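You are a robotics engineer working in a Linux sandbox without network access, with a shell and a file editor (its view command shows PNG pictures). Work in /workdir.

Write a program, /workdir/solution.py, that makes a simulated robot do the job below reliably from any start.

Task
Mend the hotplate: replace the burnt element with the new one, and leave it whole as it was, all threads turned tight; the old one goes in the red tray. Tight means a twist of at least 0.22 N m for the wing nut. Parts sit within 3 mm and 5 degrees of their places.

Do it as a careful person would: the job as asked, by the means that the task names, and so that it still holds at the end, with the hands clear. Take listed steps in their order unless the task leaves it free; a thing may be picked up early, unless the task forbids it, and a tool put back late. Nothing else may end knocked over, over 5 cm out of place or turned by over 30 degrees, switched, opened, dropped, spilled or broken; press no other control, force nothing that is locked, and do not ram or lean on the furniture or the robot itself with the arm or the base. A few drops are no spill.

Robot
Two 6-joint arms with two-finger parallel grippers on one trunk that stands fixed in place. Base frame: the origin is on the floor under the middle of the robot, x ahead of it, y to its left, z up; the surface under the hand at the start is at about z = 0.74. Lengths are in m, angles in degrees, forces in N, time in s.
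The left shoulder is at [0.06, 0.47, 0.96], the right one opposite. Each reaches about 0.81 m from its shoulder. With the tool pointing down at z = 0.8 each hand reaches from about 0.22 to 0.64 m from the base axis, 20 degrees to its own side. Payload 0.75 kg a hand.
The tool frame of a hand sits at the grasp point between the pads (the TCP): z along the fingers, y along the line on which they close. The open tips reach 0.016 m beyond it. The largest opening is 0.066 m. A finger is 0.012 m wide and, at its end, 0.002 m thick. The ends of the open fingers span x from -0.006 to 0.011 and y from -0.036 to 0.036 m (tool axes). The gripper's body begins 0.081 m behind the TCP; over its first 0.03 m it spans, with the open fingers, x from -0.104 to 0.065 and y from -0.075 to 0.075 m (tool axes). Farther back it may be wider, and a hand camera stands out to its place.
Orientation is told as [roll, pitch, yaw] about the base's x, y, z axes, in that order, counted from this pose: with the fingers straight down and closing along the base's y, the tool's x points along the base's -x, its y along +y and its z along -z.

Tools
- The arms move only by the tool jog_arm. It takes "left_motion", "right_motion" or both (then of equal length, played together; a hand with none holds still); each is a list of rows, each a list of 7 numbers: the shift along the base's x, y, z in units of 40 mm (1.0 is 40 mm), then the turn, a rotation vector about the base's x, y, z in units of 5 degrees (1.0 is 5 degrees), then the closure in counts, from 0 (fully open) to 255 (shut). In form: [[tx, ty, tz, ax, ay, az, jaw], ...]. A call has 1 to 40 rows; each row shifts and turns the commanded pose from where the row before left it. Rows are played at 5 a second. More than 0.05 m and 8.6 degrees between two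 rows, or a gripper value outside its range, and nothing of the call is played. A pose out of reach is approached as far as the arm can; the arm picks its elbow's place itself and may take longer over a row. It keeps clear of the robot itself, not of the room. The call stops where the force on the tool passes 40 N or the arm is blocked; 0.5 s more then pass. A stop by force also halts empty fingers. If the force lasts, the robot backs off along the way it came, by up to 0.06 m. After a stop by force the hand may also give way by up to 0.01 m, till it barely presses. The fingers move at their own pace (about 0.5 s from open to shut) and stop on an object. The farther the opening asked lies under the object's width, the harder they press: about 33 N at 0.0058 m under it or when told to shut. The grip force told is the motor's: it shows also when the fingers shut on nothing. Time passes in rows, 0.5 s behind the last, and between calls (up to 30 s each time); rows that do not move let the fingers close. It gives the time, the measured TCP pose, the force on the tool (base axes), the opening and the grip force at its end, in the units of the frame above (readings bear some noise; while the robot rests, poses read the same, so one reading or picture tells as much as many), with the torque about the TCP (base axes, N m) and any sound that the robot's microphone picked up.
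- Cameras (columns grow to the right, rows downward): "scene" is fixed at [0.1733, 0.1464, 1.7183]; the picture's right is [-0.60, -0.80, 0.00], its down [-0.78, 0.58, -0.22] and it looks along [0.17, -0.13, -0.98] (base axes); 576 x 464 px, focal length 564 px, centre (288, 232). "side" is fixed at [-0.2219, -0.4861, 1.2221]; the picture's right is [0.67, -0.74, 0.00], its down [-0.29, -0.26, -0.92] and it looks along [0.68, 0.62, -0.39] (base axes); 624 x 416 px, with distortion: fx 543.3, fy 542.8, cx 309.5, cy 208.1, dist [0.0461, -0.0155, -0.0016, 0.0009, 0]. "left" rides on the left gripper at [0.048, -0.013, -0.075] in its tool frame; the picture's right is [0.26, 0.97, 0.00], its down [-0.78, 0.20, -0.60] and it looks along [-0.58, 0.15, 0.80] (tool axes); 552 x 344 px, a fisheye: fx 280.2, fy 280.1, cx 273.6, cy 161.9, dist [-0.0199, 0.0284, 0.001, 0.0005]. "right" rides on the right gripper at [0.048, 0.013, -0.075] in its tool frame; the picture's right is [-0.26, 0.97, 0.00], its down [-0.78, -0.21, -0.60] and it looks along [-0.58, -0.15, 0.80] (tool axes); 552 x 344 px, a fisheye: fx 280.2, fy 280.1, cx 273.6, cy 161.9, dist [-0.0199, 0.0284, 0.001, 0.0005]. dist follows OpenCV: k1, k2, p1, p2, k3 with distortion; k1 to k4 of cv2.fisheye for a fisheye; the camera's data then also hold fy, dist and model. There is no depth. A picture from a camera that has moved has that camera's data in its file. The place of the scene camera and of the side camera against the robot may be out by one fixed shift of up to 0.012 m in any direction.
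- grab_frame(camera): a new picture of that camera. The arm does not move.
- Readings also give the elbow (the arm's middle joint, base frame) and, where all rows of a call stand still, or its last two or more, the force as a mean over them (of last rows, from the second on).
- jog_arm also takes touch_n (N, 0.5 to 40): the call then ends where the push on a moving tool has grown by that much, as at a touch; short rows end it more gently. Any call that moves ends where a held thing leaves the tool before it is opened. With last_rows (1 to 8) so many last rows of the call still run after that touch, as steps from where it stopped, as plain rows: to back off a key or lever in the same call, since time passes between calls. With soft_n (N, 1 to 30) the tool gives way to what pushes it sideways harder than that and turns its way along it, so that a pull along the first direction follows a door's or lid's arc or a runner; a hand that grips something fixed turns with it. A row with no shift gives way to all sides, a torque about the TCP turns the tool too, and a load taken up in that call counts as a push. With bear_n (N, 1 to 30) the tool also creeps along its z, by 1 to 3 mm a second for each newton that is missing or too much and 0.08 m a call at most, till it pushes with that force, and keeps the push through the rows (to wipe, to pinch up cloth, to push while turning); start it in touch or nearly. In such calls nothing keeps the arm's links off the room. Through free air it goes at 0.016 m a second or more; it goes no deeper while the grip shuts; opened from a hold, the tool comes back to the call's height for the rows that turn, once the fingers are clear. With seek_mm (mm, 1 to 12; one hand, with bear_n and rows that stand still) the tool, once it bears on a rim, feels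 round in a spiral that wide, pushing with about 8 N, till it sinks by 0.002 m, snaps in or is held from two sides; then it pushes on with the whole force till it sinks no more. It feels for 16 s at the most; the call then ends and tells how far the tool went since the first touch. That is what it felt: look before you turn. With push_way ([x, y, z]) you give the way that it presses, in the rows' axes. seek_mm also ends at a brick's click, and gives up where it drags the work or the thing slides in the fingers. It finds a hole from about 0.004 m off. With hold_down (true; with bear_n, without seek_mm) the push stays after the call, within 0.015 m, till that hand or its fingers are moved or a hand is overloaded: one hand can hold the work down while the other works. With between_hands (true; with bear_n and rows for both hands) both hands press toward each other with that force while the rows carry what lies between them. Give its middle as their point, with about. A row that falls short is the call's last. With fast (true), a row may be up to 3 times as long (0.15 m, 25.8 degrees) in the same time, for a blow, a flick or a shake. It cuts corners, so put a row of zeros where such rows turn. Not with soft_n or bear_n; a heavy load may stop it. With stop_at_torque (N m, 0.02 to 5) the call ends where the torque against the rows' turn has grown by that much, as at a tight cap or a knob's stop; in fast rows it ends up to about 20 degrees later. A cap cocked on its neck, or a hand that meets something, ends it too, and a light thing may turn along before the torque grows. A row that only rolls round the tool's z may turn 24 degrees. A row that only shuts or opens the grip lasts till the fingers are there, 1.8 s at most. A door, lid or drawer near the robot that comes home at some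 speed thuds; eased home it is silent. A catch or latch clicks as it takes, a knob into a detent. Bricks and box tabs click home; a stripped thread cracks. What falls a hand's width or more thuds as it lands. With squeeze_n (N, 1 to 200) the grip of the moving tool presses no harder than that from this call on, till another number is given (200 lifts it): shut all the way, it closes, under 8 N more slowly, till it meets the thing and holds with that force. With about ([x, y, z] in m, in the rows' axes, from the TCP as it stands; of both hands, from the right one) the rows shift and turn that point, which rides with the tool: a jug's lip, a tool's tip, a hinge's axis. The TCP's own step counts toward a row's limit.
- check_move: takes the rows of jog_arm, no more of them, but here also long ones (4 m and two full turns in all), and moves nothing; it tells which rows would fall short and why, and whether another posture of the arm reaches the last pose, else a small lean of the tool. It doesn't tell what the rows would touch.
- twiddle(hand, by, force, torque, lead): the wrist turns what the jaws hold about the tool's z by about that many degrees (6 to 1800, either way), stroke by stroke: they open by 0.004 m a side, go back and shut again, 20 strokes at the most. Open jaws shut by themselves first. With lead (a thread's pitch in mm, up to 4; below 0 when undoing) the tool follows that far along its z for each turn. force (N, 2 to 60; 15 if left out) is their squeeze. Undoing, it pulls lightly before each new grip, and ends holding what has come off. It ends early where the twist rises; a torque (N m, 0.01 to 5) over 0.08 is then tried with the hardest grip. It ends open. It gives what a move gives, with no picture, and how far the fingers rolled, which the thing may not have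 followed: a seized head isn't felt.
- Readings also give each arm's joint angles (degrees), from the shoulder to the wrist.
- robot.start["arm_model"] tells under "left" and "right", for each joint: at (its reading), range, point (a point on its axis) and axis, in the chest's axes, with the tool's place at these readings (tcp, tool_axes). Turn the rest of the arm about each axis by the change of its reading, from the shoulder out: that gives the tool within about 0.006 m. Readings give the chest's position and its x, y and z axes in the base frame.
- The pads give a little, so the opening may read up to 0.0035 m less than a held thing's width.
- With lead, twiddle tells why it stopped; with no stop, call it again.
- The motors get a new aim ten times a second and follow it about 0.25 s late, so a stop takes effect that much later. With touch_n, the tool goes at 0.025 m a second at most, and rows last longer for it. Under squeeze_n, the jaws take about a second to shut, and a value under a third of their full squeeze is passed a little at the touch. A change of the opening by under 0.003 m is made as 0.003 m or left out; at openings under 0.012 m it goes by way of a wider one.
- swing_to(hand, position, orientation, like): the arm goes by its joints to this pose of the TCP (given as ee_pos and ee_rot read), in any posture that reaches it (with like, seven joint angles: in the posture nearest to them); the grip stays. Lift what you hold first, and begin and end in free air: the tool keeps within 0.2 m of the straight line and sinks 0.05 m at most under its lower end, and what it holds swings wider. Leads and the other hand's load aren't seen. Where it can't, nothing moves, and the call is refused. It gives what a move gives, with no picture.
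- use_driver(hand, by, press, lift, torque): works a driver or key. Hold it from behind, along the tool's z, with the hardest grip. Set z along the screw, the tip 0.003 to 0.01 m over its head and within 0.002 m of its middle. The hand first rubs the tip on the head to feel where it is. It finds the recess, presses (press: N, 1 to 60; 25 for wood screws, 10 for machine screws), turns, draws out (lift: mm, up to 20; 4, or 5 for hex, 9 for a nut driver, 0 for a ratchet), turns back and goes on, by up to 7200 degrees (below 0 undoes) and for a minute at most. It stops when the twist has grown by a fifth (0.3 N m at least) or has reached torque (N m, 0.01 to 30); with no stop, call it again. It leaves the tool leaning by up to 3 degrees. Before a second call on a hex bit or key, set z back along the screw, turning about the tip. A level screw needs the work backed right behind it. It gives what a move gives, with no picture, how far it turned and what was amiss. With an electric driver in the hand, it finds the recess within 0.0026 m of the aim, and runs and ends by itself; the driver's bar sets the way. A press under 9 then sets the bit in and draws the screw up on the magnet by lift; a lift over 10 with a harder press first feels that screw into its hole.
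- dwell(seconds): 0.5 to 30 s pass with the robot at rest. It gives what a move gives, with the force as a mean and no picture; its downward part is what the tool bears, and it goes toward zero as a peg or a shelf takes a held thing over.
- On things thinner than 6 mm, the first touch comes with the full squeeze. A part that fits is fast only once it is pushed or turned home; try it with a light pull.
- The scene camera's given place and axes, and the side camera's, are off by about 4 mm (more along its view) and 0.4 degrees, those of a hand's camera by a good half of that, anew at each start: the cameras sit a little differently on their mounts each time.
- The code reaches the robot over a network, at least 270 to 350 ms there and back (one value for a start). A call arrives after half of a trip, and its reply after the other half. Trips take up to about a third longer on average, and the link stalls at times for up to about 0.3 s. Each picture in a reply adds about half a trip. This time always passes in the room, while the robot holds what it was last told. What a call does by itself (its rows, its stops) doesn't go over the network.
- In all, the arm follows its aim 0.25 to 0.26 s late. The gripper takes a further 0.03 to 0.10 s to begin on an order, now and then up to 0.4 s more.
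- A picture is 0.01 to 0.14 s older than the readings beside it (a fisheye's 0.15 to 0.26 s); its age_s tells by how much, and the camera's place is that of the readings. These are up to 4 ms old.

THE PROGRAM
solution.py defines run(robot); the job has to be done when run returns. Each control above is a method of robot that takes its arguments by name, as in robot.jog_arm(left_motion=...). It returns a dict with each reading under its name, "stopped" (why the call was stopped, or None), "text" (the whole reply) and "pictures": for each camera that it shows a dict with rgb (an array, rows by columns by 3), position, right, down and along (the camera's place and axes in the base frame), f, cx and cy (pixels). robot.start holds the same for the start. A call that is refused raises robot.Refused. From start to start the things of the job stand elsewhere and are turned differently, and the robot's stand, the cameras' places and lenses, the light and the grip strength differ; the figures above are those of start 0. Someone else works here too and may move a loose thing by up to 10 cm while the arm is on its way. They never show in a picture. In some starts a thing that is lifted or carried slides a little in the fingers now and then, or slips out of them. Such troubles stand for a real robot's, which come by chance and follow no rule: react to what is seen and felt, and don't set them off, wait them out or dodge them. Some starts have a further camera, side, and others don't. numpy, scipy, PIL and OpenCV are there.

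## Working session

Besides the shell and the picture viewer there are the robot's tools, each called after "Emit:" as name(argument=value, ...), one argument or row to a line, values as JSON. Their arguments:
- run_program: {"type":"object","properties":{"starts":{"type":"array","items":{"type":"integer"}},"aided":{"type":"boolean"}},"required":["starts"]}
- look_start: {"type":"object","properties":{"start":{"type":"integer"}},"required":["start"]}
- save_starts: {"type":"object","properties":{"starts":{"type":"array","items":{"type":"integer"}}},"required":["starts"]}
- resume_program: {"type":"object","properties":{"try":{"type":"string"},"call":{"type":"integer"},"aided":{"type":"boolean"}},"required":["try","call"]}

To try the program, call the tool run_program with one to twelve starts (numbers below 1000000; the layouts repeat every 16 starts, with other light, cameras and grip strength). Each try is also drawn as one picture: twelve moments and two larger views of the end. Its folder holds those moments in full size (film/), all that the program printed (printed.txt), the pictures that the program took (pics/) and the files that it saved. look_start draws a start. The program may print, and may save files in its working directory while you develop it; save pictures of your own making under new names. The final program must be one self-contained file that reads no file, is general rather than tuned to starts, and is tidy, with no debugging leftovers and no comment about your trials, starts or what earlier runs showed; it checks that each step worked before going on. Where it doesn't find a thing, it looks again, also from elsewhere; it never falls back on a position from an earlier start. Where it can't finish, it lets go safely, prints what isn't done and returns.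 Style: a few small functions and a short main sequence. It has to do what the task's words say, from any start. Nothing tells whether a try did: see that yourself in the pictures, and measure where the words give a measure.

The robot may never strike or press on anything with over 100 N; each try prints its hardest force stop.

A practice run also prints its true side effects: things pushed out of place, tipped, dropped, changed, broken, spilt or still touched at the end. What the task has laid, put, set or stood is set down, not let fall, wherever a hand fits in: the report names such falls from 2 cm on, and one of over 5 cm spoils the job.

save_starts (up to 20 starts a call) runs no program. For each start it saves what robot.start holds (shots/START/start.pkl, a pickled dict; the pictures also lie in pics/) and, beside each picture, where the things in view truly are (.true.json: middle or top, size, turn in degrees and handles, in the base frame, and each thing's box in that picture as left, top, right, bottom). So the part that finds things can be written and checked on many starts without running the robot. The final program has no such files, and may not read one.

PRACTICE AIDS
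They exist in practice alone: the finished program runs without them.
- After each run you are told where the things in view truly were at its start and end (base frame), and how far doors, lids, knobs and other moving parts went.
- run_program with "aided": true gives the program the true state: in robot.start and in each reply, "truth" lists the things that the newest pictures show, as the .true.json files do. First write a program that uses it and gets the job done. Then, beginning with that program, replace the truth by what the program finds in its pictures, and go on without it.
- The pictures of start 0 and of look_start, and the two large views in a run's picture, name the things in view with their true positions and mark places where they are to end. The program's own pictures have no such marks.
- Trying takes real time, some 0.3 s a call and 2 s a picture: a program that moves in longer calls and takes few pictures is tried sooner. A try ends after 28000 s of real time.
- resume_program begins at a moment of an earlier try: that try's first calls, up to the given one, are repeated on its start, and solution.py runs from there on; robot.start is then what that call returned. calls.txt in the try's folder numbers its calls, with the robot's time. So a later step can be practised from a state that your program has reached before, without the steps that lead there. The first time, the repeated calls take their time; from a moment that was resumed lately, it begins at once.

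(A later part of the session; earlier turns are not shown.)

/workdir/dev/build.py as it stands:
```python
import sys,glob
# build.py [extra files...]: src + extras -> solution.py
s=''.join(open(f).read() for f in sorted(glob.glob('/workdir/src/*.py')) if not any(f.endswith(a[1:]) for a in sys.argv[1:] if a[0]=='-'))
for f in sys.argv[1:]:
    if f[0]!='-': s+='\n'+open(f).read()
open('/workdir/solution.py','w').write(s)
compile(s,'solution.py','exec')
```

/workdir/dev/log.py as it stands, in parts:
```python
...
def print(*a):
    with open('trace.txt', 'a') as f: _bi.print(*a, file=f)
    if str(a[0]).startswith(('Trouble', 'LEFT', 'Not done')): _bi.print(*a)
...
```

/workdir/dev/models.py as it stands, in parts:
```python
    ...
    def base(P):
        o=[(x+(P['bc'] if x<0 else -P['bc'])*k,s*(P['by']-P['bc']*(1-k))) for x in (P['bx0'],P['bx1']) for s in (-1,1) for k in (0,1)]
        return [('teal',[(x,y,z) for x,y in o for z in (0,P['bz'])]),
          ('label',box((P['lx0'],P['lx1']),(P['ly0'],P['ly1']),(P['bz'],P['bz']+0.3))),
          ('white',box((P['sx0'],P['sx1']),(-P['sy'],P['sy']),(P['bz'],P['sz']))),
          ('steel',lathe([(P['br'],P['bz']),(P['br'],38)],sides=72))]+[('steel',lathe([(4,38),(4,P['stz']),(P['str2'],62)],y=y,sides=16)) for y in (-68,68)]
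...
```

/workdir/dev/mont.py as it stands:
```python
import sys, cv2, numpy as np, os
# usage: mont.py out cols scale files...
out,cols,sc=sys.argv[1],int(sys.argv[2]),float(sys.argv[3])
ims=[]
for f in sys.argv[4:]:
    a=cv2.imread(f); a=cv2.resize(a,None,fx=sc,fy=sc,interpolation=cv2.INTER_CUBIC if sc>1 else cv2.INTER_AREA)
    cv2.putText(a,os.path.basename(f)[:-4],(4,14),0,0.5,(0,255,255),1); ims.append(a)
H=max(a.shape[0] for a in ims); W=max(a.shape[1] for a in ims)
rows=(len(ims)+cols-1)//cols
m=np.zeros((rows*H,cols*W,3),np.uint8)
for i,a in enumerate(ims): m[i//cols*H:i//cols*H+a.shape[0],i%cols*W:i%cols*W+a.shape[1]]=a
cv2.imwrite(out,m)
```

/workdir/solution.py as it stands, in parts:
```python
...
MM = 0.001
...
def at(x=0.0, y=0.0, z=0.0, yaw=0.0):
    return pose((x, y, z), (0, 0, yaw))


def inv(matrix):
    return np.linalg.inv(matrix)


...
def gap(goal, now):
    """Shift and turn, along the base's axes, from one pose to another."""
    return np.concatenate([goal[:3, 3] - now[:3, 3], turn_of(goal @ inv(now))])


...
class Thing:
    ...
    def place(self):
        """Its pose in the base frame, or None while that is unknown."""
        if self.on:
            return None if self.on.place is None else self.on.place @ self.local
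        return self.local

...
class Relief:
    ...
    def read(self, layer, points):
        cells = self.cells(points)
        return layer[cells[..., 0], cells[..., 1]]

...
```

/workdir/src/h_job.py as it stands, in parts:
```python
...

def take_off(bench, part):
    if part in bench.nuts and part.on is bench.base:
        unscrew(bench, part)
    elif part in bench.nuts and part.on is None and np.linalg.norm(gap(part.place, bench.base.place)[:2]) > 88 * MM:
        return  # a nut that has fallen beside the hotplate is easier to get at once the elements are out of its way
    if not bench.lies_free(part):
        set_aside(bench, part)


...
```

```bash
cd /workdir && grep -n "\.on\b" src/*.py && cat src/g_move.py
```

```text
src/d_parts.py:91:        self.on = self.local = self.seat = self.lifted_from = None
src/d_parts.py:99:        if self.on:
src/d_parts.py:100:            return None if self.on.place is None else self.on.place @ self.local
src/d_parts.py:105:        return self.on is None and tilt_of(self.place) > 50
src/d_parts.py:116:        self.on, self.local = on, inv(on.place) @ place if on else place
src/f_bench.py:30:                part.on, part.local = self.base, seat
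src/f_bench.py:33:        self.leaflet.on, self.leaflet.local = self.board, at()
src/f_bench.py:44:        return thing.on if thing.on in self.hands else None
src/f_bench.py:49:        return thing.on is None and relief.read(relief.room, carry(thing.place, thing.shape.filled)).min() > 3 * MM
src/f_bench.py:53:        return thing.on is None and (np.abs(points) < (0.108, 0.066, 0.06)).all()
src/f_bench.py:59:        if thing.on is self.base and thing in self.nuts:
src/f_bench.py:61:        if thing.on is self.base:
src/f_bench.py:84:        if thing in self.nuts and thing.on is not self.base:
src/f_bench.py:102:        others = [*blockers, *seen_by(camera, [other for other in self.things(thing) if other.on is not thing])]
src/f_bench.py:105:        if thing is not self.board and (not found or found.share < (0.58 if thing.on is self.base else 0.7)):
src/f_bench.py:124:            if thing.on is self.base:  # the turns made tell a nut's height better than one picture does
src/f_bench.py:128:            thing.on, thing.local = self.base, thing.seat @ at(z=height, yaw=yaw_of(off))
src/f_bench.py:149:        marks = [mark] + [self.cover] * (self.cover.on is mark)
src/f_bench.py:165:        blind = thing is self.cover and thing.on is not self.base and hand.located
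src/f_bench.py:195:        missing += [part for part in self.parts if part.on is None or part is wanted and not self.holder(part)]
src/f_bench.py:202:                too_far = closely and thing is wanted and thing.on is None and not fingers
src/g_move.py:40:    start = strains(options, raised(thing.handle, sunk)[None], relief, thing.on is bench.base)
src/g_move.py:102:    was_on = thing.on
src/g_move.py:221:    if nut.on is not bench.base:
src/g_move.py:282:    if not tight or nut.on is not bench.base or nut.local[2, 3] > COVER_TOP + 2 * MM:
src/h_job.py:6:    if part in bench.nuts and part.on is bench.base:
src/h_job.py:8:    elif part in bench.nuts and part.on is None and np.linalg.norm(gap(part.place, bench.base.place)[:2]) > 88 * MM:
src/h_job.py:38:    if part.on is not bench.base or not near(part.local, part.seat, 2.8 * MM, 3):
src/h_job.py:43:    if nut.on is not bench.base:


# ---------------------------------------------------------------- moving things

SPARE = 18 * MM  # how much wider than a thing the fingers open
FEELS = [(0, 0, 0), (0, 0, 0), (1.5, 1.5, 0), (-1.5, -1.5, 0), (1.5, -1.5, 0), (-1.5, 1.5, 0), (0, 0, 2), (0, 0, -2)]
Leg = namedtuple('Leg', 'hand grip place last cost')


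def free_spots(bench, thing, stance, period):
    """The poses in which a thing would lie on the bare board in a stance, and how unhandy each of them is."""
    relief = bench.relief(0, thing)
    spots = np.array([bench.board.place @ at(x, y, -BOARD_TOP, yaw) @ stance
                      for x in np.arange(-0.19, 0.12, 0.02) for y in np.arange(-0.41, 0.42, 0.02)
                      for yaw in range(0, period, 15)])
    room = relief.read(relief.room, carry_each(spots, thing.shape.filled)).min(axis=1)
    way = np.linalg.norm(carry_each(spots, thing.shape.middle[None])[:, 0] - thing.place[:3, 3], axis=1)
    return spots[room > 10 * MM], ((np.maximum(35 * MM - room, 0) / (15 * MM)) ** 2 + 4 * way)[room > 10 * MM]


def strains(options, places, relief, seated):
    """How awkward each hand and grip is with the thing at each place; infinite if out of reach or blocked."""
    table = []
    for hand, grip in options:
        tools = places @ grip.tool
        strain = hand.arm.strain(tools) + grip.bother * (4 if seated else 0.5)
        within = np.isfinite(strain)
        dip = relief.dip(carry_each(tools[within], gripper_points(grip.width + SPARE)))
        strain[within] += np.where(dip < 4 * MM, (np.maximum(dip + 2 * MM, 0) / (1.5 * MM)) ** 2, np.inf)
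        table.append(strain)
    return np.array(table)


def best_leg(bench, thing, places, dislike, seating, stance):
    """The first leg of the best way for a thing to one of the places: straight there, or lying in a stance between."""
    relief, holder = bench.relief(3 * MM, thing), bench.holder(thing)
    handle = inv(thing.place) @ thing.handle
    options = [(hand, grip) for hand in bench.hands for grip in (SIDE_GRIPS if thing.toppled else thing.grips)]
    sunk = max(0, BOARD_TOP - carry(thing.place, thing.shape.points)[:, 2].min())
    start = strains(options, raised(thing.handle, sunk)[None], relief, thing.on is bench.base)
    for row, (hand, grip) in zip(start, options):
        if holder or np.isfinite(row[0]) and not hand.arm.manages(thing.handle @ grip.tool):
            row[0] = np.inf
    if holder:
        loose = (max(holder.slide() - 6, 0) / 3) ** 2
        options.append((holder, Grip(inv(thing.local), holder.hold.width, holder.hold.bother + loose)))
        start = np.append(start, [[0]], axis=0)
    end = strains(options, places @ handle, relief, seating) + dislike
    costs, last = start + end, True
    if stance is not None and costs.min(initial=np.inf) > 6:
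        spots, unhandy = free_spots(bench, thing, stance, 360 if thing.toppled else thing.period)
        between = strains(options, spots @ handle, relief, False) + unhandy / 2
        relayed = start + between + (between + end.min(axis=1, keepdims=True, initial=np.inf)).min(axis=0) + 2
        if relayed.min(initial=np.inf) < costs.min(initial=np.inf):
            costs, last, places = relayed, False, spots
    for option, place in zip(*np.unravel_index(np.argsort(costs, axis=None)[:500], costs.shape)):
        hand, grip = options[option]
        if np.isfinite(costs[option, place]) and hand.arm.manages(places[place] @ handle @ grip.tool):
            return Leg(hand, grip, places[place], last, costs[option, place])
    return None


def righting_leg(bench, nut):
    """A leg that stands a toppled nut up, or nearly so: let go on the rim of its foot, it drops upright."""
    spots, unhandy = (values[::7] for values in free_spots(bench, nut, nut.lying, 360))
    leans = np.array([0, 12, -12, 21, -21, 30, -30])
    places = np.vstack([spots @ pose((0, 0, 8 * MM * np.sin(np.radians(abs(lean)))), (0, lean, 0)) for lean in leans])
    stance = raised(inv(nut.handle) @ nut.place, BOARD_TOP) if nut.toppled else None
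    leg = best_leg(bench, nut, places, ((leans[:, None] / 9) ** 2 + unhandy).ravel(), False, stance)
    return leg and leg._replace(last=False)


def plan(bench, thing, goals, onto=None, dislike=0.0):
    """The next leg of a thing's way to one of the goals, or None if there is no way."""
    places, stance = (onto.place @ goals, thing.lying) if onto else (goals, None)
    leg = None if thing.toppled else best_leg(bench, thing, places, dislike, onto is bench.base, stance)
    return righting_leg(bench, thing) if thing in bench.nuts and not leg else leg


def take(bench, hand, thing, grip):
    """Grips a thing and lifts it clear; returns whether it lay, and then hangs in the fingers, as planned."""
    def tool(back=0.0):
        return thing.handle @ grip.tool @ at(z=-back)

    planned = thing.handle
    hand.grip(grip.width + SPARE)
    bench.travel(hand, tool(40 * MM))
    bench.look(hand, thing)
    if not near(thing.handle, planned, 15 * MM, 12):
        return False
    hand.go(tool(7 * MM), pace=0.008)
    with suppress(Trouble):  # the fingers may shade it now; their opening will tell whether it is there
        bench.look(hand, thing)
    if not near(tool(7 * MM), hand.place, 16 * MM, 12):
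        raise Trouble(f'the {thing.name} has moved')
    hand.settle(raised(tool(), 2.5 * MM * thing.toppled), 0.7 * MM)
    if thing.toppled:
        hand.force(raised(hand.place, -8 * MM), 4, wrist=False, step=2 * MM)
        hand.ease()
    if abs(hand.grip(0) - grip.width) > 3 * MM:
        raise Trouble(f'the fingers missed the {thing.name}')
    was_on = thing.on
    hand.take_hold(thing, thing.place, grip)
    if was_on is bench.base and hand.force(raised(hand.place, thing.depth), thing.effort) > 3 * MM:
        hand.ease()
        hand.let_go(was_on)
        raise Trouble(f'the {thing.name} does not come off')
    hand.go(hand.arm.at_height(hand.place, hand.place[2, 3] + 15 * MM), pace=0.006)
    bench.look(hand, thing)
    return hand.slide() < 5


def press_on(bench, hand, place):
    """Feels the load onto its pins or studs and presses it down till it is at place."""
    thing = hand.load
    for x, y, yaw in FEELS:
        goal = at(x * MM, y * MM) @ place @ inv(thing.local) @ at(yaw=yaw)
        hand.settle(raised(goal, thing.depth + 2.5 * MM))
        entered = hand.force(raised(goal, thing.depth - 4 * MM), 9, wrist=False, step=2 * MM) < 1.5 * MM
        if entered:
            goal[:2, 3] = hand.place[:2, 3]
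            hand.force(raised(goal, -3 * MM), thing.effort)
        hand.ease()
        bench.look(hand, thing)
        if entered and thing.place[2, 3] < place[2, 3] + 3 * MM:
            return
        hand.go(raised(place, thing.depth + 7 * MM) @ inv(thing.local), pace=0.006)
        bench.look(hand, thing, bench.base)
    raise Trouble(f'the {thing.name} does not go onto its seat')


def put(bench, hand, place, onto):
    """Sets the load down at a place, or presses it onto its seat there; returns False if it slid on the way."""
    thing, seat, slide = hand.load, onto is bench.base, hand.slide()

    def tool(height=0.0):
        return raised(place, height) @ inv(thing.local)

    bench.travel(hand, hand.arm.at_height(tool(), tool(seat * thing.depth + 24 * MM)[2, 3]))
    bench.look(hand, thing, onto)
    if hand.slide() > slide + 5:
        return False
    hand.go(tool(seat * thing.depth + 7 * MM), pace=0.006)
    bench.look(hand, thing)
    if seat:
        press_on(bench, hand, place)
    else:
        hand.settle(tool(5 * MM), 1.5 * MM)
        hand.force(tool(-5 * MM), 5)
        hand.ease()
    hand.let_go(None)
    bench.record(thing, place)
    hand.grip(hand.hold.width + SPARE)
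    hand.go(hand.arm.at_height(hand.place, hand.place[2, 3] + 35 * MM), pace=0.008)
    bench.look(hand, thing)
    return True


def move(bench, thing, goals, onto=None, dislike=0.0):
    """Brings a thing to one of the goals, which are poses on another thing or in the base frame."""
    def next_leg():
        leg = plan(bench, thing, goals, onto, dislike)
        if not leg:
            raise Trouble(f'no hand can bring the {thing.name} to its place')
        return leg

    for _ in range(9):
        leg, looked = next_leg(), []
        while not bench.holder(thing) and leg.hand not in looked:
            looked.append(leg.hand)
            if thing is bench.cover and onto is bench.base:
                bench.inspect(leg.hand, onto)
            if not near(leg.hand.place, thing.handle @ leg.grip.tool, 0.05, 180):
                bench.inspect(leg.hand, thing)
                leg = next_leg()
        if not bench.holder(thing) and not take(bench, leg.hand, thing, leg.grip):
            continue
        if put(bench, leg.hand, leg.place, onto if leg.last else None) and leg.last:
            return
    raise Trouble(f'the {thing.name} does not get to its place')


def set_aside(bench, thing):
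    """Lays a thing well within the board, but away from its middle, where the hands pass things to each other."""
    spots, unhandy = free_spots(bench, thing, thing.lying, thing.period)
    x, y, _ = carry_each(spots, thing.shape.middle[None])[:, 0].T
    off_centre = np.maximum(np.abs(x - bench.board.place[0, 3] + 0.035) - 0.04, 0)
    move(bench, thing, spots, dislike=2 * unhandy + 30 * off_centre + 60 * np.maximum(0, 0.26 - np.abs(y)))


# ---------------------------------------------------------------- turning nuts

HUB_WIDTH, WINGS_CLEAR = 14.5 * MM, 52 * MM
TIGHT = 0.45  # N m over the wrist's own friction


def around(hand, nut, roll=0.0):
    """The tool pose with the finger tips beside a nut's hub; the tips lie a little off the tool's axis."""
    return hand.arm.facing(carry(nut.place, (0, 0, 10.8 * MM)), PAD) @ at(yaw=-roll) @ at(-1.5 * MM)


def on_hub(hand):
    return abs(hand['grip_width'] - HUB_WIDTH) < 3 * MM


def reach_for(bench, nut):
    """Brings the nearer hand down around a nut on its stud."""
    hand = min(bench.hands, key=lambda hand: np.linalg.norm(hand.arm.shoulder - nut.place[:3, 3]))
    if not near(hand.place, around(hand, nut), 0.06, 90):
        bench.inspect(hand, nut)
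    hand.grip(WINGS_CLEAR)
    bench.travel(hand, around(hand, nut) @ at(z=-35 * MM))
    bench.look(hand, nut)
    hand.go(around(hand, nut), pace=0.008)
    return hand


def half_turn(bench, hand, nut, sense, pace=22, **options):
    """Grips a nut's hub across its wings and turns it up (1) or down (-1); returns whether that was stopped."""
    bench.look(hand, nut)
    if nut.on is not bench.base:
        raise Trouble(f'the {nut.name} is not on its stud')
    across = yaw_of(nut.place) + 90 - yaw_of(around(hand, nut) @ DOWN)
    start = wrap(across + 45 * sense, 180) - 45 * sense
    angle = 90 * sense - start
    hand.play(hand.rolls(start), rest=0)
    hand.settle(around(hand, nut, start), 0.8 * MM)
    settled = hand.place
    hand.grip(0)
    if not on_hub(hand) or (inv(settled) @ hand.place)[0, 3] > 2 * MM:  # the round hub has pushed the tips off
        raise Trouble(f'the fingers missed the {nut.name}')
    hand.ease()  # while the wrist rolls, the arm creeps to wherever it is still being pulled
    held, rise = inv(hand.place) @ nut.place, PITCH * angle / 360
    at_top = nut.local[2, 3] > THREAD_TOP - 1.5 * PITCH
    stopped = hand.play(hand.rolls(angle, pace, rise - 3 * MM * (at_top and sense < 0)), **options)
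    if at_top and on_hub(hand) and hand.place[2, 3] > settled[2, 3] + 5 * MM:
        hand.take_hold(nut, hand.place @ held, Grip(None, HUB_WIDTH, 0))
        raise Trouble(f'the {nut.name} has come up with the fingers')
    if stopped:
        return True
    hand.drags.append(abs(hand['moment'][2]))
    nut.local = nut.local @ at(z=min(rise, THREAD_TOP - nut.local[2, 3]), yaw=angle)
    hand.play([WINGS_CLEAR, None, *hand.rolls(-90 * sense)])
    return False


def unscrew(bench, nut):
    """Turns a nut up to the end of its thread, and half a turn more."""
    hand, off_thread = reach_for(bench, nut), False
    for _ in range(22):
        loose = nut.local[2, 3] > COVER_TOP + 2 * MM
        if half_turn(bench, hand, nut, 1, **({'stop_at_torque': 0.25} if loose else {})):
            hand.grip(WINGS_CLEAR)
            if nut.local[2, 3] < THREAD_TOP - PITCH:
                raise Trouble(f'the {nut.name} does not turn')
            return
        if off_thread:
            return
        off_thread = nut.local[2, 3] > THREAD_TOP - 0.1 * MM


def tighten(hand):
    """Turns on in small steps till the twist is there; returns whether it got there."""
    for _ in range(22):
        if hand.play(hand.rolls(-3)) or not on_hub(hand):
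            break
        if hand['moment'][2] > TIGHT + max(0.1, np.median(hand.drags)):
            return True
    return False


def screw_down(bench, nut):
    hand = reach_for(bench, nut)
    for _ in range(24):
        if half_turn(bench, hand, nut, -1, 22 if nut.local[2, 3] > COVER_TOP + 2.2 * MM else 8, stop_at_torque=0.2):
            break
    tight = on_hub(hand) and tighten(hand)
    nut.local = nut.local @ at(yaw=yaw_of(hand.place @ DOWN) + 90 - yaw_of(nut.place))
    hand.grip(WINGS_CLEAR)
    hand.go(around(hand, nut) @ at(z=-25 * MM), pace=0.008)
    bench.look(hand, nut)
    if not tight or nut.on is not bench.base or nut.local[2, 3] > COVER_TOP + 2 * MM:
        raise Trouble(f'the {nut.name} is not tight on the cover')
```

```bash
cd /workdir && python3 - <<'EOF'
p='src/h_job.py'
s=open(p).read()
old="""    elif part in bench.nuts and part.on is None and np.linalg.norm(gap(part.place, bench.base.place)[:2]) > 88 * MM:
"""
new="""    elif part in bench.nuts and part.on is None and not on_top(bench, part):
"""
assert old in s
s=s.replace(old,new)
old="""def take_off(bench, part):
"""
new="""def on_top(bench, nut):
    x, y, z = (inv(bench.base.place) @ nut.place)[:3, 3]
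    return np.hypot(x, y) < 88 * MM and z > 25 * MM


def take_off(bench, part):
"""
s=s.replace(old,new)
open(p,'w').write(s)
EOF
python3 dev/build.py && md5sum solution.py && awk 'length>120' solution.py | wc -l && diff solution.py dev/final_v5.py; cp solution.py dev/final_v6.py; grep -n "base.*place\b" src/f_bench.py | head; sed -n 20,45p src/f_bench.py; python3 - <<'EOF'
import importlib.util, numpy as np, types
spec=importlib.util.spec_from_file_location('s','/workdir/solution.py'); s=importlib.util.module_from_spec(spec); spec.loader.exec_module(s)
b=types.SimpleNamespace(base=types.SimpleNamespace(place=s.at(0.42,0.1,s.BOARD_TOP,3)))
for name,(x,y,z) in {'on cover':(0.03,0.05,0.05),'stud':(0,0.068,0.0507),'by drum':(0.06,0.055,0.016),'on rest':(0.03,-0.19,0.026),'board':(0.05,-0.17,0.008)}.items():
    print(name, s.on_top(b, types.SimpleNamespace(place=b.base.place@s.at(x,y,z))))
EOF
```

```text
a5d3b4a888c9568772ea4ec4ef2c56f5  solution.py
0
1452,1456d1451
< def on_top(bench, nut):
<     x, y, z = (inv(bench.base.place) @ nut.place)[:3, 3]
<     return np.hypot(x, y) < 88 * MM and z > 25 * MM
< 
< 
1460c1455
<     elif part in bench.nuts and part.on is None and not on_top(bench, part):
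---
>     elif part in bench.nuts and part.on is None and part.place[2, 3] < BOARD_TOP + 25 * MM:
58:            return [(place, STANDING) for place in (self.base.place, self.tray.place @ inv(TRAY_ON_BOARD))]
62:            return [(self.base.place @ thing.seat, ON_SEAT), (thing.place, ON_SEAT)]
85:            yield from ((self.base.place @ thing.seat @ at(z=4 * MM, yaw=yaw), ON_SEAT) for yaw in range(0, 180, 30))
121:        off = inv(self.base.place @ thing.seat) @ place
144:        return min(self.base, self.tray, key=lambda thing: np.linalg.norm(thing.place[:3, 3] - point))
185:                if self.base.place is not None and self.tray.place is not None:
196:        needed = [thing for thing in missing if thing in (self.base, wanted) or thing.place is None]
201:                ready = thing in (self.base, self.tray) or self.base not in missing and self.tray.place is not None
        self.cameras = [name for name in ('scene', 'side') if name in robot.start['pictures']]
        self.base, self.tray, self.board = Thing('hotplate', BASE), Thing('tray', TRAY, 180), Thing('board', BOARD)
        self.cover = Thing('cover', COVER, 180, COVER_GRIPS, 24 * MM)
        self.burnt = Thing('burnt element', BURNT, 360, ELEMENT_GRIPS, 12.5 * MM, 30)
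        self.new = Thing('new element', NEW, 360, ELEMENT_GRIPS, 12.5 * MM, 25)
        self.nuts = [Thing(f'{side} wing nut', NUT, 180, NUT_GRIPS, 11.5 * MM) for side in ('left', 'right')]
        self.parts = [self.burnt, self.new, self.cover, *self.nuts]
        for part, seat in zip(self.parts, [at()] * 3 + [at(0, y, COVER_TOP) for y in STUD_Y]):
            part.seat = seat
            if part is not self.new:
                part.on, part.local = self.base, seat
        self.dice = np.random.default_rng(0)
        self.leaflet = Thing('leaflet', LEAFLET_ROOM)
        self.leaflet.on, self.leaflet.local = self.board, at()

    def things(self, *but):
        """The things whose places are known."""
        return [thing for thing in (self.board, self.base, self.tray, *self.parts)
                if thing not in but and thing.place is not None]

    def relief(self, margin, *but):
        return Relief([self.leaflet] * (self.board.place is not None) + self.things(*but), margin)

    def holder(self, thing):
        return thing.on if thing.on in self.hands else None

on cover True
stud True
by drum False
on rest False
board False
```

Emit:
run_program(
  starts=[716,717,718,719,720,721,722,723,724,725,726,727],
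  aided=false,
)

```text
start 716: the program ran to its end; ended at 1536 s after 826 calls; force stops 0; side effects: none; picture: runs/044_start716/film.png
truly, at the start (base frame, m): new element middle [0.498, -0.012, 0.774], turned 175.0 degrees; plate cover middle [0.49, 0.18, 0.808], turned -90.0 degrees; wing nut middle [0.49, 0.248, 0.806], turned -90.0 degrees; wing nut middle [0.49, 0.112, 0.806], turned -90.0 degrees; burnt element middle [0.459, 0.18, 0.788], turned -90.0 degrees; hot tray top [0.47, -0.187, 0.756], turned -90.0 degrees; red tray middle [0.47, -0.187, 0.767], turned -90.0 degrees; hotplate middle [0.47, 0.18, 0.783], turned -90.0 degrees; repair board middle [0.45, 0.18, 0.754], turned -90.0 degrees
truly, at the end (base frame, m): new element middle [0.459, 0.18, 0.788], turned -91.0 degrees; plate cover middle [0.49, 0.18, 0.808], turned -91.0 degrees; wing nut middle [0.491, 0.248, 0.806], turned -131.0 degrees; wing nut middle [0.489, 0.112, 0.806], turned -127.0 degrees; burnt element middle [0.47, -0.186, 0.768], turned -90.0 degrees; hot tray top [0.47, -0.186, 0.756], turned -90.0 degrees; red tray middle [0.47, -0.186, 0.767], turned -90.0 degrees; repair board middle [0.45, 0.18, 0.754], turned -90.0 degrees; hotplate middle [0.47, 0.181, 0.783], turned -91.0 degrees

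start 717: the program ran to its end; ended at 1548 s after 836 calls; force stops 1, the hardest at 40 N; side effects: none; picture: runs/044_start717/film.png
truly, at the start (base frame, m): new element middle [0.389, -0.14, 0.774], turned -90.0 degrees; plate cover middle [0.39, 0.08, 0.808], turned -90.0 degrees; wing nut middle [0.39, 0.148, 0.806], turned -90.0 degrees; wing nut middle [0.39, 0.012, 0.806], turned -90.0 degrees; burnt element middle [0.359, 0.08, 0.788], turned -90.0 degrees; hot tray top [0.37, -0.287, 0.756], turned -90.0 degrees; hotplate middle [0.37, 0.08, 0.783], turned -90.0 degrees; repair board middle [0.35, 0.08, 0.754], turned -90.0 degrees; red tray middle [0.37, -0.287, 0.767], turned -90.0 degrees; hotplate leaflet middle [0.669, 0.06, 0.873], turned -94.0 degrees
truly, at the end (base frame, m): new element middle [0.36, 0.08, 0.788], turned -90.0 degrees; plate cover middle [0.391, 0.079, 0.808], turned -90.0 degrees; wing nut middle [0.391, 0.148, 0.806], turned -129.0 degrees; wing nut middle [0.39, 0.012, 0.806], turned 153.0 degrees; burnt element middle [0.37, -0.286, 0.768], turned 90.0 degrees; hot tray top [0.371, -0.287, 0.756], turned -90.0 degrees; red tray middle [0.371, -0.287, 0.767], turned -90.0 degrees; hotplate middle [0.37, 0.08, 0.783], turned -90.0 degrees; repair board middle [0.35, 0.08, 0.754], turned -90.0 degrees

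start 718: the program ran to its end; ended at 1387 s after 787 calls; force stops 0; side effects: none; picture: runs/044_start718/film.png
truly, at the start (base frame, m): new element middle [0.439, 0.01, 0.774], turned -90.0 degrees; plate cover middle [0.44, 0.23, 0.808], turned -90.0 degrees; wing nut middle [0.44, 0.298, 0.806], turned -90.0 degrees; wing nut middle [0.44, 0.162, 0.806], turned -90.0 degrees; burnt element middle [0.409, 0.23, 0.788], turned -90.0 degrees; hot tray top [0.42, -0.137, 0.756], turned -90.0 degrees; red tray middle [0.42, -0.137, 0.767], turned -90.0 degrees; hotplate middle [0.42, 0.23, 0.783], turned -90.0 degrees; repair board middle [0.4, 0.23, 0.754], turned -90.0 degrees; hotplate leaflet middle [0.73, 0.207, 0.873], turned -80.0 degrees
truly, at the end (base frame, m): new element middle [0.41, 0.229, 0.788], turned -90.0 degrees; plate cover middle [0.442, 0.23, 0.808], turned -90.0 degrees; wing nut middle [0.441, 0.298, 0.806], turned -129.0 degrees; wing nut middle [0.441, 0.162, 0.806], turned 171.0 degrees; burnt element middle [0.42, -0.138, 0.768], turned -90.0 degrees; hot tray top [0.421, -0.137, 0.756], turned -90.0 degrees; hotplate middle [0.421, 0.23, 0.783], turned -90.0 degrees; repair board middle [0.401, 0.23, 0.754], turned -90.0 degrees; red tray middle [0.421, -0.137, 0.767], turned -90.0 degrees

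start 719: the program ran to its end; ended at 1654 s after 895 calls; force stops 0; side effects: none; picture: runs/044_start719/film.png
truly, at the start (base frame, m): new element middle [0.342, -0.097, 0.772], turned -94.0 degrees; plate cover middle [0.44, 0.13, 0.808], turned -90.0 degrees; wing nut middle [0.44, 0.198, 0.806], turned -90.0 degrees; wing nut middle [0.44, 0.062, 0.806], turned -90.0 degrees; burnt element middle [0.409, 0.13, 0.788], turned -90.0 degrees; hot tray top [0.42, -0.237, 0.756], turned -90.0 degrees; red tray middle [0.42, -0.237, 0.767], turned -90.0 degrees; hotplate middle [0.42, 0.13, 0.783], turned -90.0 degrees; repair board middle [0.4, 0.13, 0.754], turned -90.0 degrees; hotplate leaflet middle [0.697, 0.055, 0.873], turned -89.0 degrees
truly, at the end (base frame, m): new element middle [0.41, 0.13, 0.788], turned -90.0 degrees; plate cover middle [0.442, 0.13, 0.808], turned -90.0 degrees; wing nut middle [0.441, 0.198, 0.806], turned -131.0 degrees; wing nut middle [0.441, 0.062, 0.806], turned -119.0 degrees; burnt element middle [0.421, -0.236, 0.768], turned -90.0 degrees; hot tray top [0.421, -0.237, 0.756], turned -90.0 degrees; red tray middle [0.421, -0.237, 0.767], turned -90.0 degrees; hotplate middle [0.421, 0.13, 0.783], turned -90.0 degrees; repair board middle [0.401, 0.13, 0.754], turned -90.0 degrees

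start 720: the program ran to its end; ended at 1471 s after 807 calls; force stops 0; side effects: none; picture: runs/044_start720/film.png
truly, at the start (base frame, m): new element middle [0.373, -0.037, 0.774], turned -80.0 degrees; plate cover middle [0.39, 0.18, 0.808], turned -90.0 degrees; wing nut middle [0.39, 0.248, 0.806], turned -90.0 degrees; wing nut middle [0.39, 0.112, 0.806], turned -90.0 degrees; burnt element middle [0.359, 0.18, 0.788], turned -90.0 degrees; hot tray top [0.37, -0.187, 0.756], turned -90.0 degrees; red tray middle [0.37, -0.187, 0.767], turned -90.0 degrees; hotplate middle [0.37, 0.18, 0.783], turned -90.0 degrees; repair board middle [0.35, 0.18, 0.754], turned -90.0 degrees; hotplate leaflet middle [0.648, 0.064, 0.873], turned -91.0 degrees
truly, at the end (base frame, m): new element middle [0.359, 0.181, 0.788], turned -90.0 degrees; plate cover middle [0.39, 0.181, 0.808], turned -90.0 degrees; wing nut middle [0.39, 0.249, 0.806], turned -130.0 degrees; wing nut middle [0.389, 0.113, 0.806], turned -128.0 degrees; burnt element middle [0.369, -0.187, 0.768], turned -90.0 degrees; hot tray top [0.37, -0.187, 0.756], turned -90.0 degrees; red tray middle [0.37, -0.187, 0.767], turned -90.0 degrees; hotplate middle [0.37, 0.181, 0.783], turned -90.0 degrees; repair board middle [0.35, 0.18, 0.754], turned -90.0 degrees

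start 721: the program ran to its end; ended at 1586 s after 844 calls; force stops 0; side effects: none; picture: runs/044_start721/film.png
truly, at the start (base frame, m): new element middle [0.389, -0.09, 0.774], turned -90.0 degrees; plate cover middle [0.39, 0.13, 0.808], turned -90.0 degrees; wing nut middle [0.39, 0.198, 0.806], turned -90.0 degrees; wing nut middle [0.39, 0.062, 0.806], turned -90.0 degrees; burnt element middle [0.359, 0.13, 0.788], turned -90.0 degrees; hot tray top [0.37, -0.237, 0.756], turned -90.0 degrees; hotplate middle [0.37, 0.13, 0.783], turned -90.0 degrees; repair board middle [0.35, 0.13, 0.754], turned -90.0 degrees; red tray middle [0.37, -0.237, 0.767], turned -90.0 degrees; hotplate leaflet middle [0.677, 0.076, 0.873], turned -94.0 degrees
truly, at the end (base frame, m): new element middle [0.36, 0.13, 0.788], turned -90.0 degrees; plate cover middle [0.392, 0.129, 0.808], turned -90.0 degrees; wing nut middle [0.391, 0.198, 0.806], turned -128.0 degrees; wing nut middle [0.391, 0.062, 0.806], turned -127.0 degrees; burnt element middle [0.371, -0.237, 0.768], turned -90.0 degrees; hot tray top [0.371, -0.237, 0.756], turned -90.0 degrees; red tray middle [0.371, -0.237, 0.767], turned -90.0 degrees; hotplate middle [0.371, 0.13, 0.783], turned -90.0 degrees; repair board middle [0.351, 0.13, 0.754], turned -90.0 degrees

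start 722: the program ran to its end; ended at 1536 s after 831 calls; force stops 0; side effects: none; picture: runs/044_start722/film.png
truly, at the start (base frame, m): new element middle [0.355, 0.017, 0.774], turned -74.0 degrees; plate cover middle [0.39, 0.23, 0.808], turned -90.0 degrees; wing nut middle [0.39, 0.298, 0.806], turned -90.0 degrees; wing nut middle [0.39, 0.162, 0.806], turned -90.0 degrees; burnt element middle [0.359, 0.23, 0.788], turned -90.0 degrees; hot tray top [0.37, -0.137, 0.756], turned -90.0 degrees; red tray middle [0.37, -0.137, 0.767], turned -90.0 degrees; hotplate middle [0.37, 0.23, 0.783], turned -90.0 degrees; repair board middle [0.35, 0.23, 0.754], turned -90.0 degrees; hotplate leaflet middle [0.667, 0.219, 0.873], turned -91.0 degrees
truly, at the end (base frame, m): new element middle [0.36, 0.229, 0.788], turned -90.0 degrees; plate cover middle [0.392, 0.229, 0.808], turned -90.0 degrees; wing nut middle [0.391, 0.298, 0.806], turned -117.0 degrees; wing nut middle [0.391, 0.162, 0.806], turned -126.0 degrees; burnt element middle [0.372, -0.136, 0.768], turned -90.0 degrees; hot tray top [0.371, -0.137, 0.756], turned -90.0 degrees; hotplate middle [0.371, 0.23, 0.783], turned -90.0 degrees; repair board middle [0.351, 0.23, 0.754], turned -90.0 degrees; red tray middle [0.371, -0.137, 0.767], turned -90.0 degrees

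start 723: the program ran to its end; ended at 1425 s after 789 calls; force stops 0; side effects: none; picture: runs/044_start723/film.png
truly, at the start (base frame, m): new element middle [0.389, -0.04, 0.774], turned -90.0 degrees; plate cover middle [0.39, 0.18, 0.808], turned -90.0 degrees; wing nut middle [0.39, 0.248, 0.806], turned -90.0 degrees; wing nut middle [0.39, 0.112, 0.806], turned -90.0 degrees; burnt element middle [0.359, 0.18, 0.788], turned -90.0 degrees; hot tray top [0.37, -0.187, 0.756], turned -90.0 degrees; red tray middle [0.37, -0.187, 0.767], turned -90.0 degrees; hotplate middle [0.37, 0.18, 0.783], turned -90.0 degrees; repair board middle [0.35, 0.18, 0.754], turned -90.0 degrees; hotplate leaflet middle [0.66, 0.099, 0.873], turned -92.0 degrees
truly, at the end (base frame, m): new element middle [0.36, 0.18, 0.788], turned -90.0 degrees; plate cover middle [0.391, 0.181, 0.808], turned -90.0 degrees; wing nut middle [0.391, 0.248, 0.806], turned -130.0 degrees; wing nut middle [0.39, 0.113, 0.806], turned -131.0 degrees; burnt element middle [0.371, -0.186, 0.768], turned -90.0 degrees; hot tray top [0.371, -0.187, 0.756], turned -90.0 degrees; red tray middle [0.371, -0.187, 0.767], turned -90.0 degrees; hotplate middle [0.371, 0.181, 0.783], turned -90.0 degrees; repair board middle [0.351, 0.18, 0.754], turned -90.0 degrees

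start 724: the program ran to its end; ended at 1498 s after 828 calls; force stops 0; side effects: none; picture: runs/044_start724/film.png
truly, at the start (base frame, m): new element middle [0.389, -0.09, 0.774], turned -90.0 degrees; plate cover middle [0.39, 0.13, 0.808], turned -90.0 degrees; wing nut middle [0.39, 0.198, 0.806], turned -90.0 degrees; wing nut middle [0.39, 0.062, 0.806], turned -90.0 degrees; burnt element middle [0.359, 0.13, 0.788], turned -90.0 degrees; hot tray top [0.37, -0.237, 0.756], turned -90.0 degrees; red tray middle [0.37, -0.237, 0.767], turned -90.0 degrees; hotplate middle [0.37, 0.13, 0.783], turned -90.0 degrees; repair board middle [0.35, 0.13, 0.754], turned -90.0 degrees; hotplate leaflet middle [0.67, 0.124, 0.873], turned -93.0 degrees
truly, at the end (base frame, m): new element middle [0.36, 0.13, 0.788], turned -90.0 degrees; plate cover middle [0.391, 0.129, 0.808], turned -90.0 degrees; wing nut middle [0.391, 0.198, 0.806], turned -147.0 degrees; wing nut middle [0.39, 0.062, 0.806], turned -127.0 degrees; burnt element middle [0.371, -0.236, 0.768], turned -90.0 degrees; hot tray top [0.37, -0.237, 0.756], turned -90.0 degrees; red tray middle [0.37, -0.237, 0.767], turned -90.0 degrees; hotplate middle [0.37, 0.13, 0.783], turned -90.0 degrees; repair board middle [0.35, 0.13, 0.754], turned -90.0 degrees

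start 725: the program ran to its end; ended at 1713 s after 925 calls; force stops 0; side effects: none; picture: runs/044_start725/film.png
truly, at the start (base frame, m): new element middle [0.333, -0.061, 0.764], turned -7.0 degrees; plate cover middle [0.44, 0.13, 0.808], turned -90.0 degrees; wing nut middle [0.44, 0.198, 0.806], turned -90.0 degrees; wing nut middle [0.44, 0.062, 0.806], turned -90.0 degrees; burnt element middle [0.409, 0.13, 0.788], turned -90.0 degrees; hot tray top [0.42, -0.237, 0.756], turned -90.0 degrees; red tray middle [0.42, -0.237, 0.767], turned -90.0 degrees; hotplate middle [0.42, 0.13, 0.783], turned -90.0 degrees; repair board middle [0.4, 0.13, 0.754], turned -90.0 degrees; hotplate leaflet middle [0.721, 0.074, 0.873], turned -84.0 degrees
truly, at the end (base frame, m): new element middle [0.409, 0.131, 0.788], turned -90.0 degrees; plate cover middle [0.44, 0.13, 0.808], turned -90.0 degrees; wing nut middle [0.44, 0.199, 0.806], turned -128.0 degrees; wing nut middle [0.439, 0.063, 0.806], turned -159.0 degrees; burnt element middle [0.42, -0.237, 0.768], turned -90.0 degrees; hot tray top [0.42, -0.237, 0.756], turned -90.0 degrees; red tray middle [0.42, -0.237, 0.767], turned -90.0 degrees; hotplate middle [0.419, 0.131, 0.783], turned -90.0 degrees; repair board middle [0.4, 0.13, 0.754], turned -90.0 degrees

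start 726: the program ran to its end; ended at 1550 s after 842 calls; force stops 0; side effects: none; picture: runs/044_start726/film.png
truly, at the start (base frame, m): new element middle [0.471, -0.05, 0.771], turned 104.0 degrees; plate cover middle [0.44, 0.13, 0.808], turned -90.0 degrees; wing nut middle [0.44, 0.198, 0.806], turned -90.0 degrees; wing nut middle [0.44, 0.062, 0.806], turned -90.0 degrees; burnt element middle [0.409, 0.13, 0.788], turned -90.0 degrees; hot tray top [0.42, -0.237, 0.756], turned -90.0 degrees; red tray middle [0.42, -0.237, 0.767], turned -90.0 degrees; hotplate middle [0.42, 0.13, 0.783], turned -90.0 degrees; repair board middle [0.4, 0.13, 0.754], turned -90.0 degrees
truly, at the end (base frame, m): new element middle [0.409, 0.131, 0.788], turned -91.0 degrees; plate cover middle [0.44, 0.131, 0.808], turned -90.0 degrees; wing nut middle [0.44, 0.199, 0.806], turned -129.0 degrees; wing nut middle [0.439, 0.063, 0.806], turned -123.0 degrees; burnt element middle [0.421, -0.236, 0.768], turned -90.0 degrees; hot tray top [0.42, -0.237, 0.756], turned -90.0 degrees; red tray middle [0.42, -0.237, 0.767], turned -90.0 degrees; hotplate middle [0.42, 0.131, 0.783], turned -90.0 degrees; repair board middle [0.4, 0.13, 0.754], turned -90.0 degrees

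start 727: the program ran to its end; ended at 1492 s after 811 calls; force stops 0; side effects: none; picture: runs/044_start727/film.png
truly, at the start (base frame, m): new element middle [0.387, -0.053, 0.771], turned -78.0 degrees; plate cover middle [0.39, 0.13, 0.808], turned -90.0 degrees; wing nut middle [0.39, 0.198, 0.806], turned -90.0 degrees; wing nut middle [0.39, 0.062, 0.806], turned -90.0 degrees; burnt element middle [0.359, 0.13, 0.788], turned -90.0 degrees; hot tray top [0.37, -0.237, 0.756], turned -90.0 degrees; red tray middle [0.37, -0.237, 0.767], turned -90.0 degrees; hotplate middle [0.37, 0.13, 0.783], turned -90.0 degrees; repair board middle [0.35, 0.13, 0.754], turned -90.0 degrees; hotplate leaflet middle [0.647, 0.114, 0.873], turned -96.0 degrees
truly, at the end (base frame, m): new element middle [0.358, 0.131, 0.788], turned -90.0 degrees; plate cover middle [0.389, 0.131, 0.808], turned -90.0 degrees; wing nut middle [0.388, 0.199, 0.806], turned -131.0 degrees; wing nut middle [0.389, 0.063, 0.806], turned -128.0 degrees; burnt element middle [0.372, -0.237, 0.768], turned 90.0 degrees; hot tray top [0.37, -0.237, 0.756], turned -90.0 degrees; red tray middle [0.37, -0.237, 0.767], turned -90.0 degrees; hotplate middle [0.369, 0.131, 0.783], turned -90.0 degrees; repair board middle [0.35, 0.13, 0.754], turned -90.0 degrees
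```

```bash
cd /workdir; for s in 716 717 718 719 720 721 722 723 724 725 726 727; do echo "== $s: $(cat runs/044_start$s/printed.txt | tr '\n' ' ')"; done; ls runs/044_start717; grep -n -i "stop" runs/044_start717/calls.txt | cut -c1-220 | head -40; cat dev/around.py | head -40
```

```text
== 716: 
== 717: 
== 718: 
== 719: 
== 720: 
== 721: 
== 722: 
== 723: 
== 724: 
== 725: 
== 726: 
== 727: 
calls.txt
film
film.png
pics
printed.txt
solution.py
import sys,glob,os,subprocess
# around.py out RUNDIR:N ... : the three hand pictures before scene picture N, and that picture
fs=[]
for a in sys.argv[2:]:
    d,n=a.split(':'); al=sorted(glob.glob(f'runs/{d}/pics/*.png'),key=lambda f:int(os.path.basename(f).split('_')[0]))
    i=al.index(f'runs/{d}/pics/{n}_scene.png'); fs+=al[i-3:i+1]
subprocess.run(['python3','dev/mont.py',sys.argv[1],'4','0.55',*fs])
```

```bash
cd /workdir && head -12 runs/044_start717/calls.txt | cut -c1-260; wc -l runs/044_start717/calls.txt; awk '{print $2,$3}' runs/044_start717/calls.txt | head -3; grep -n -i "force\|N\b" runs/044_start717/calls.txt | cut -c1-200 | head -20; ls runs/044_start717/pics | wc -l; ls runs/044_start717/film; ls dev
```

```text
1 1.8 s jog_arm
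2 4.5 s jog_arm
3 6.3 s jog_arm
4 8.9 s jog_arm
5 10.1 s swing_to
6 14.1 s jog_arm
7 15.2 s swing_to
8 19.1 s jog_arm
9 19.4 s grab_frame
10 26.0 s jog_arm
11 29.6 s jog_arm
12 30.0 s grab_frame
836 runs/044_start717/calls.txt
1.8 s
4.5 s
6.3 s
272
00_0s.png
01_49s.png
02_101s.png
03_165s.png
04_264s.png
05_407s.png
06_559s.png
07_728s.png
08_899s.png
09_1107s.png
10_1361s.png
11_1548s.png
around.py
build.py
calib.py
crop.py
drift.py
drift2.py
f617.py
fallen.py
false_alarm.py
final_v3.py
final_v4.py
final_v5.py
final_v6.py
findtest.py
gomiss.py
grid.py
hub2.py
hubs.py
joints.py
lib.py
log.py
mock.py
mock2.py
models.py
mont.py
moved.py
moved2.py
plans.py
plans2.py
probe.py
relook.py
replay.py
seat.py
sounds.py
sub.py
summ.py
surv.py
t_fallen.py
t_giveup.py
t_legs.py
t_ring.py
t_rise.py
t_tb.py
tight.py
trace.py
twin.py
unscrews.py
v.sh
x1.py
x2.py
x3.py
x4.py
x5.py
x6.py
x7.py
x8.py
x9.py
xh.py
y1.py
y2.py
y3.py
y4.py
y5.py
y6.py
```

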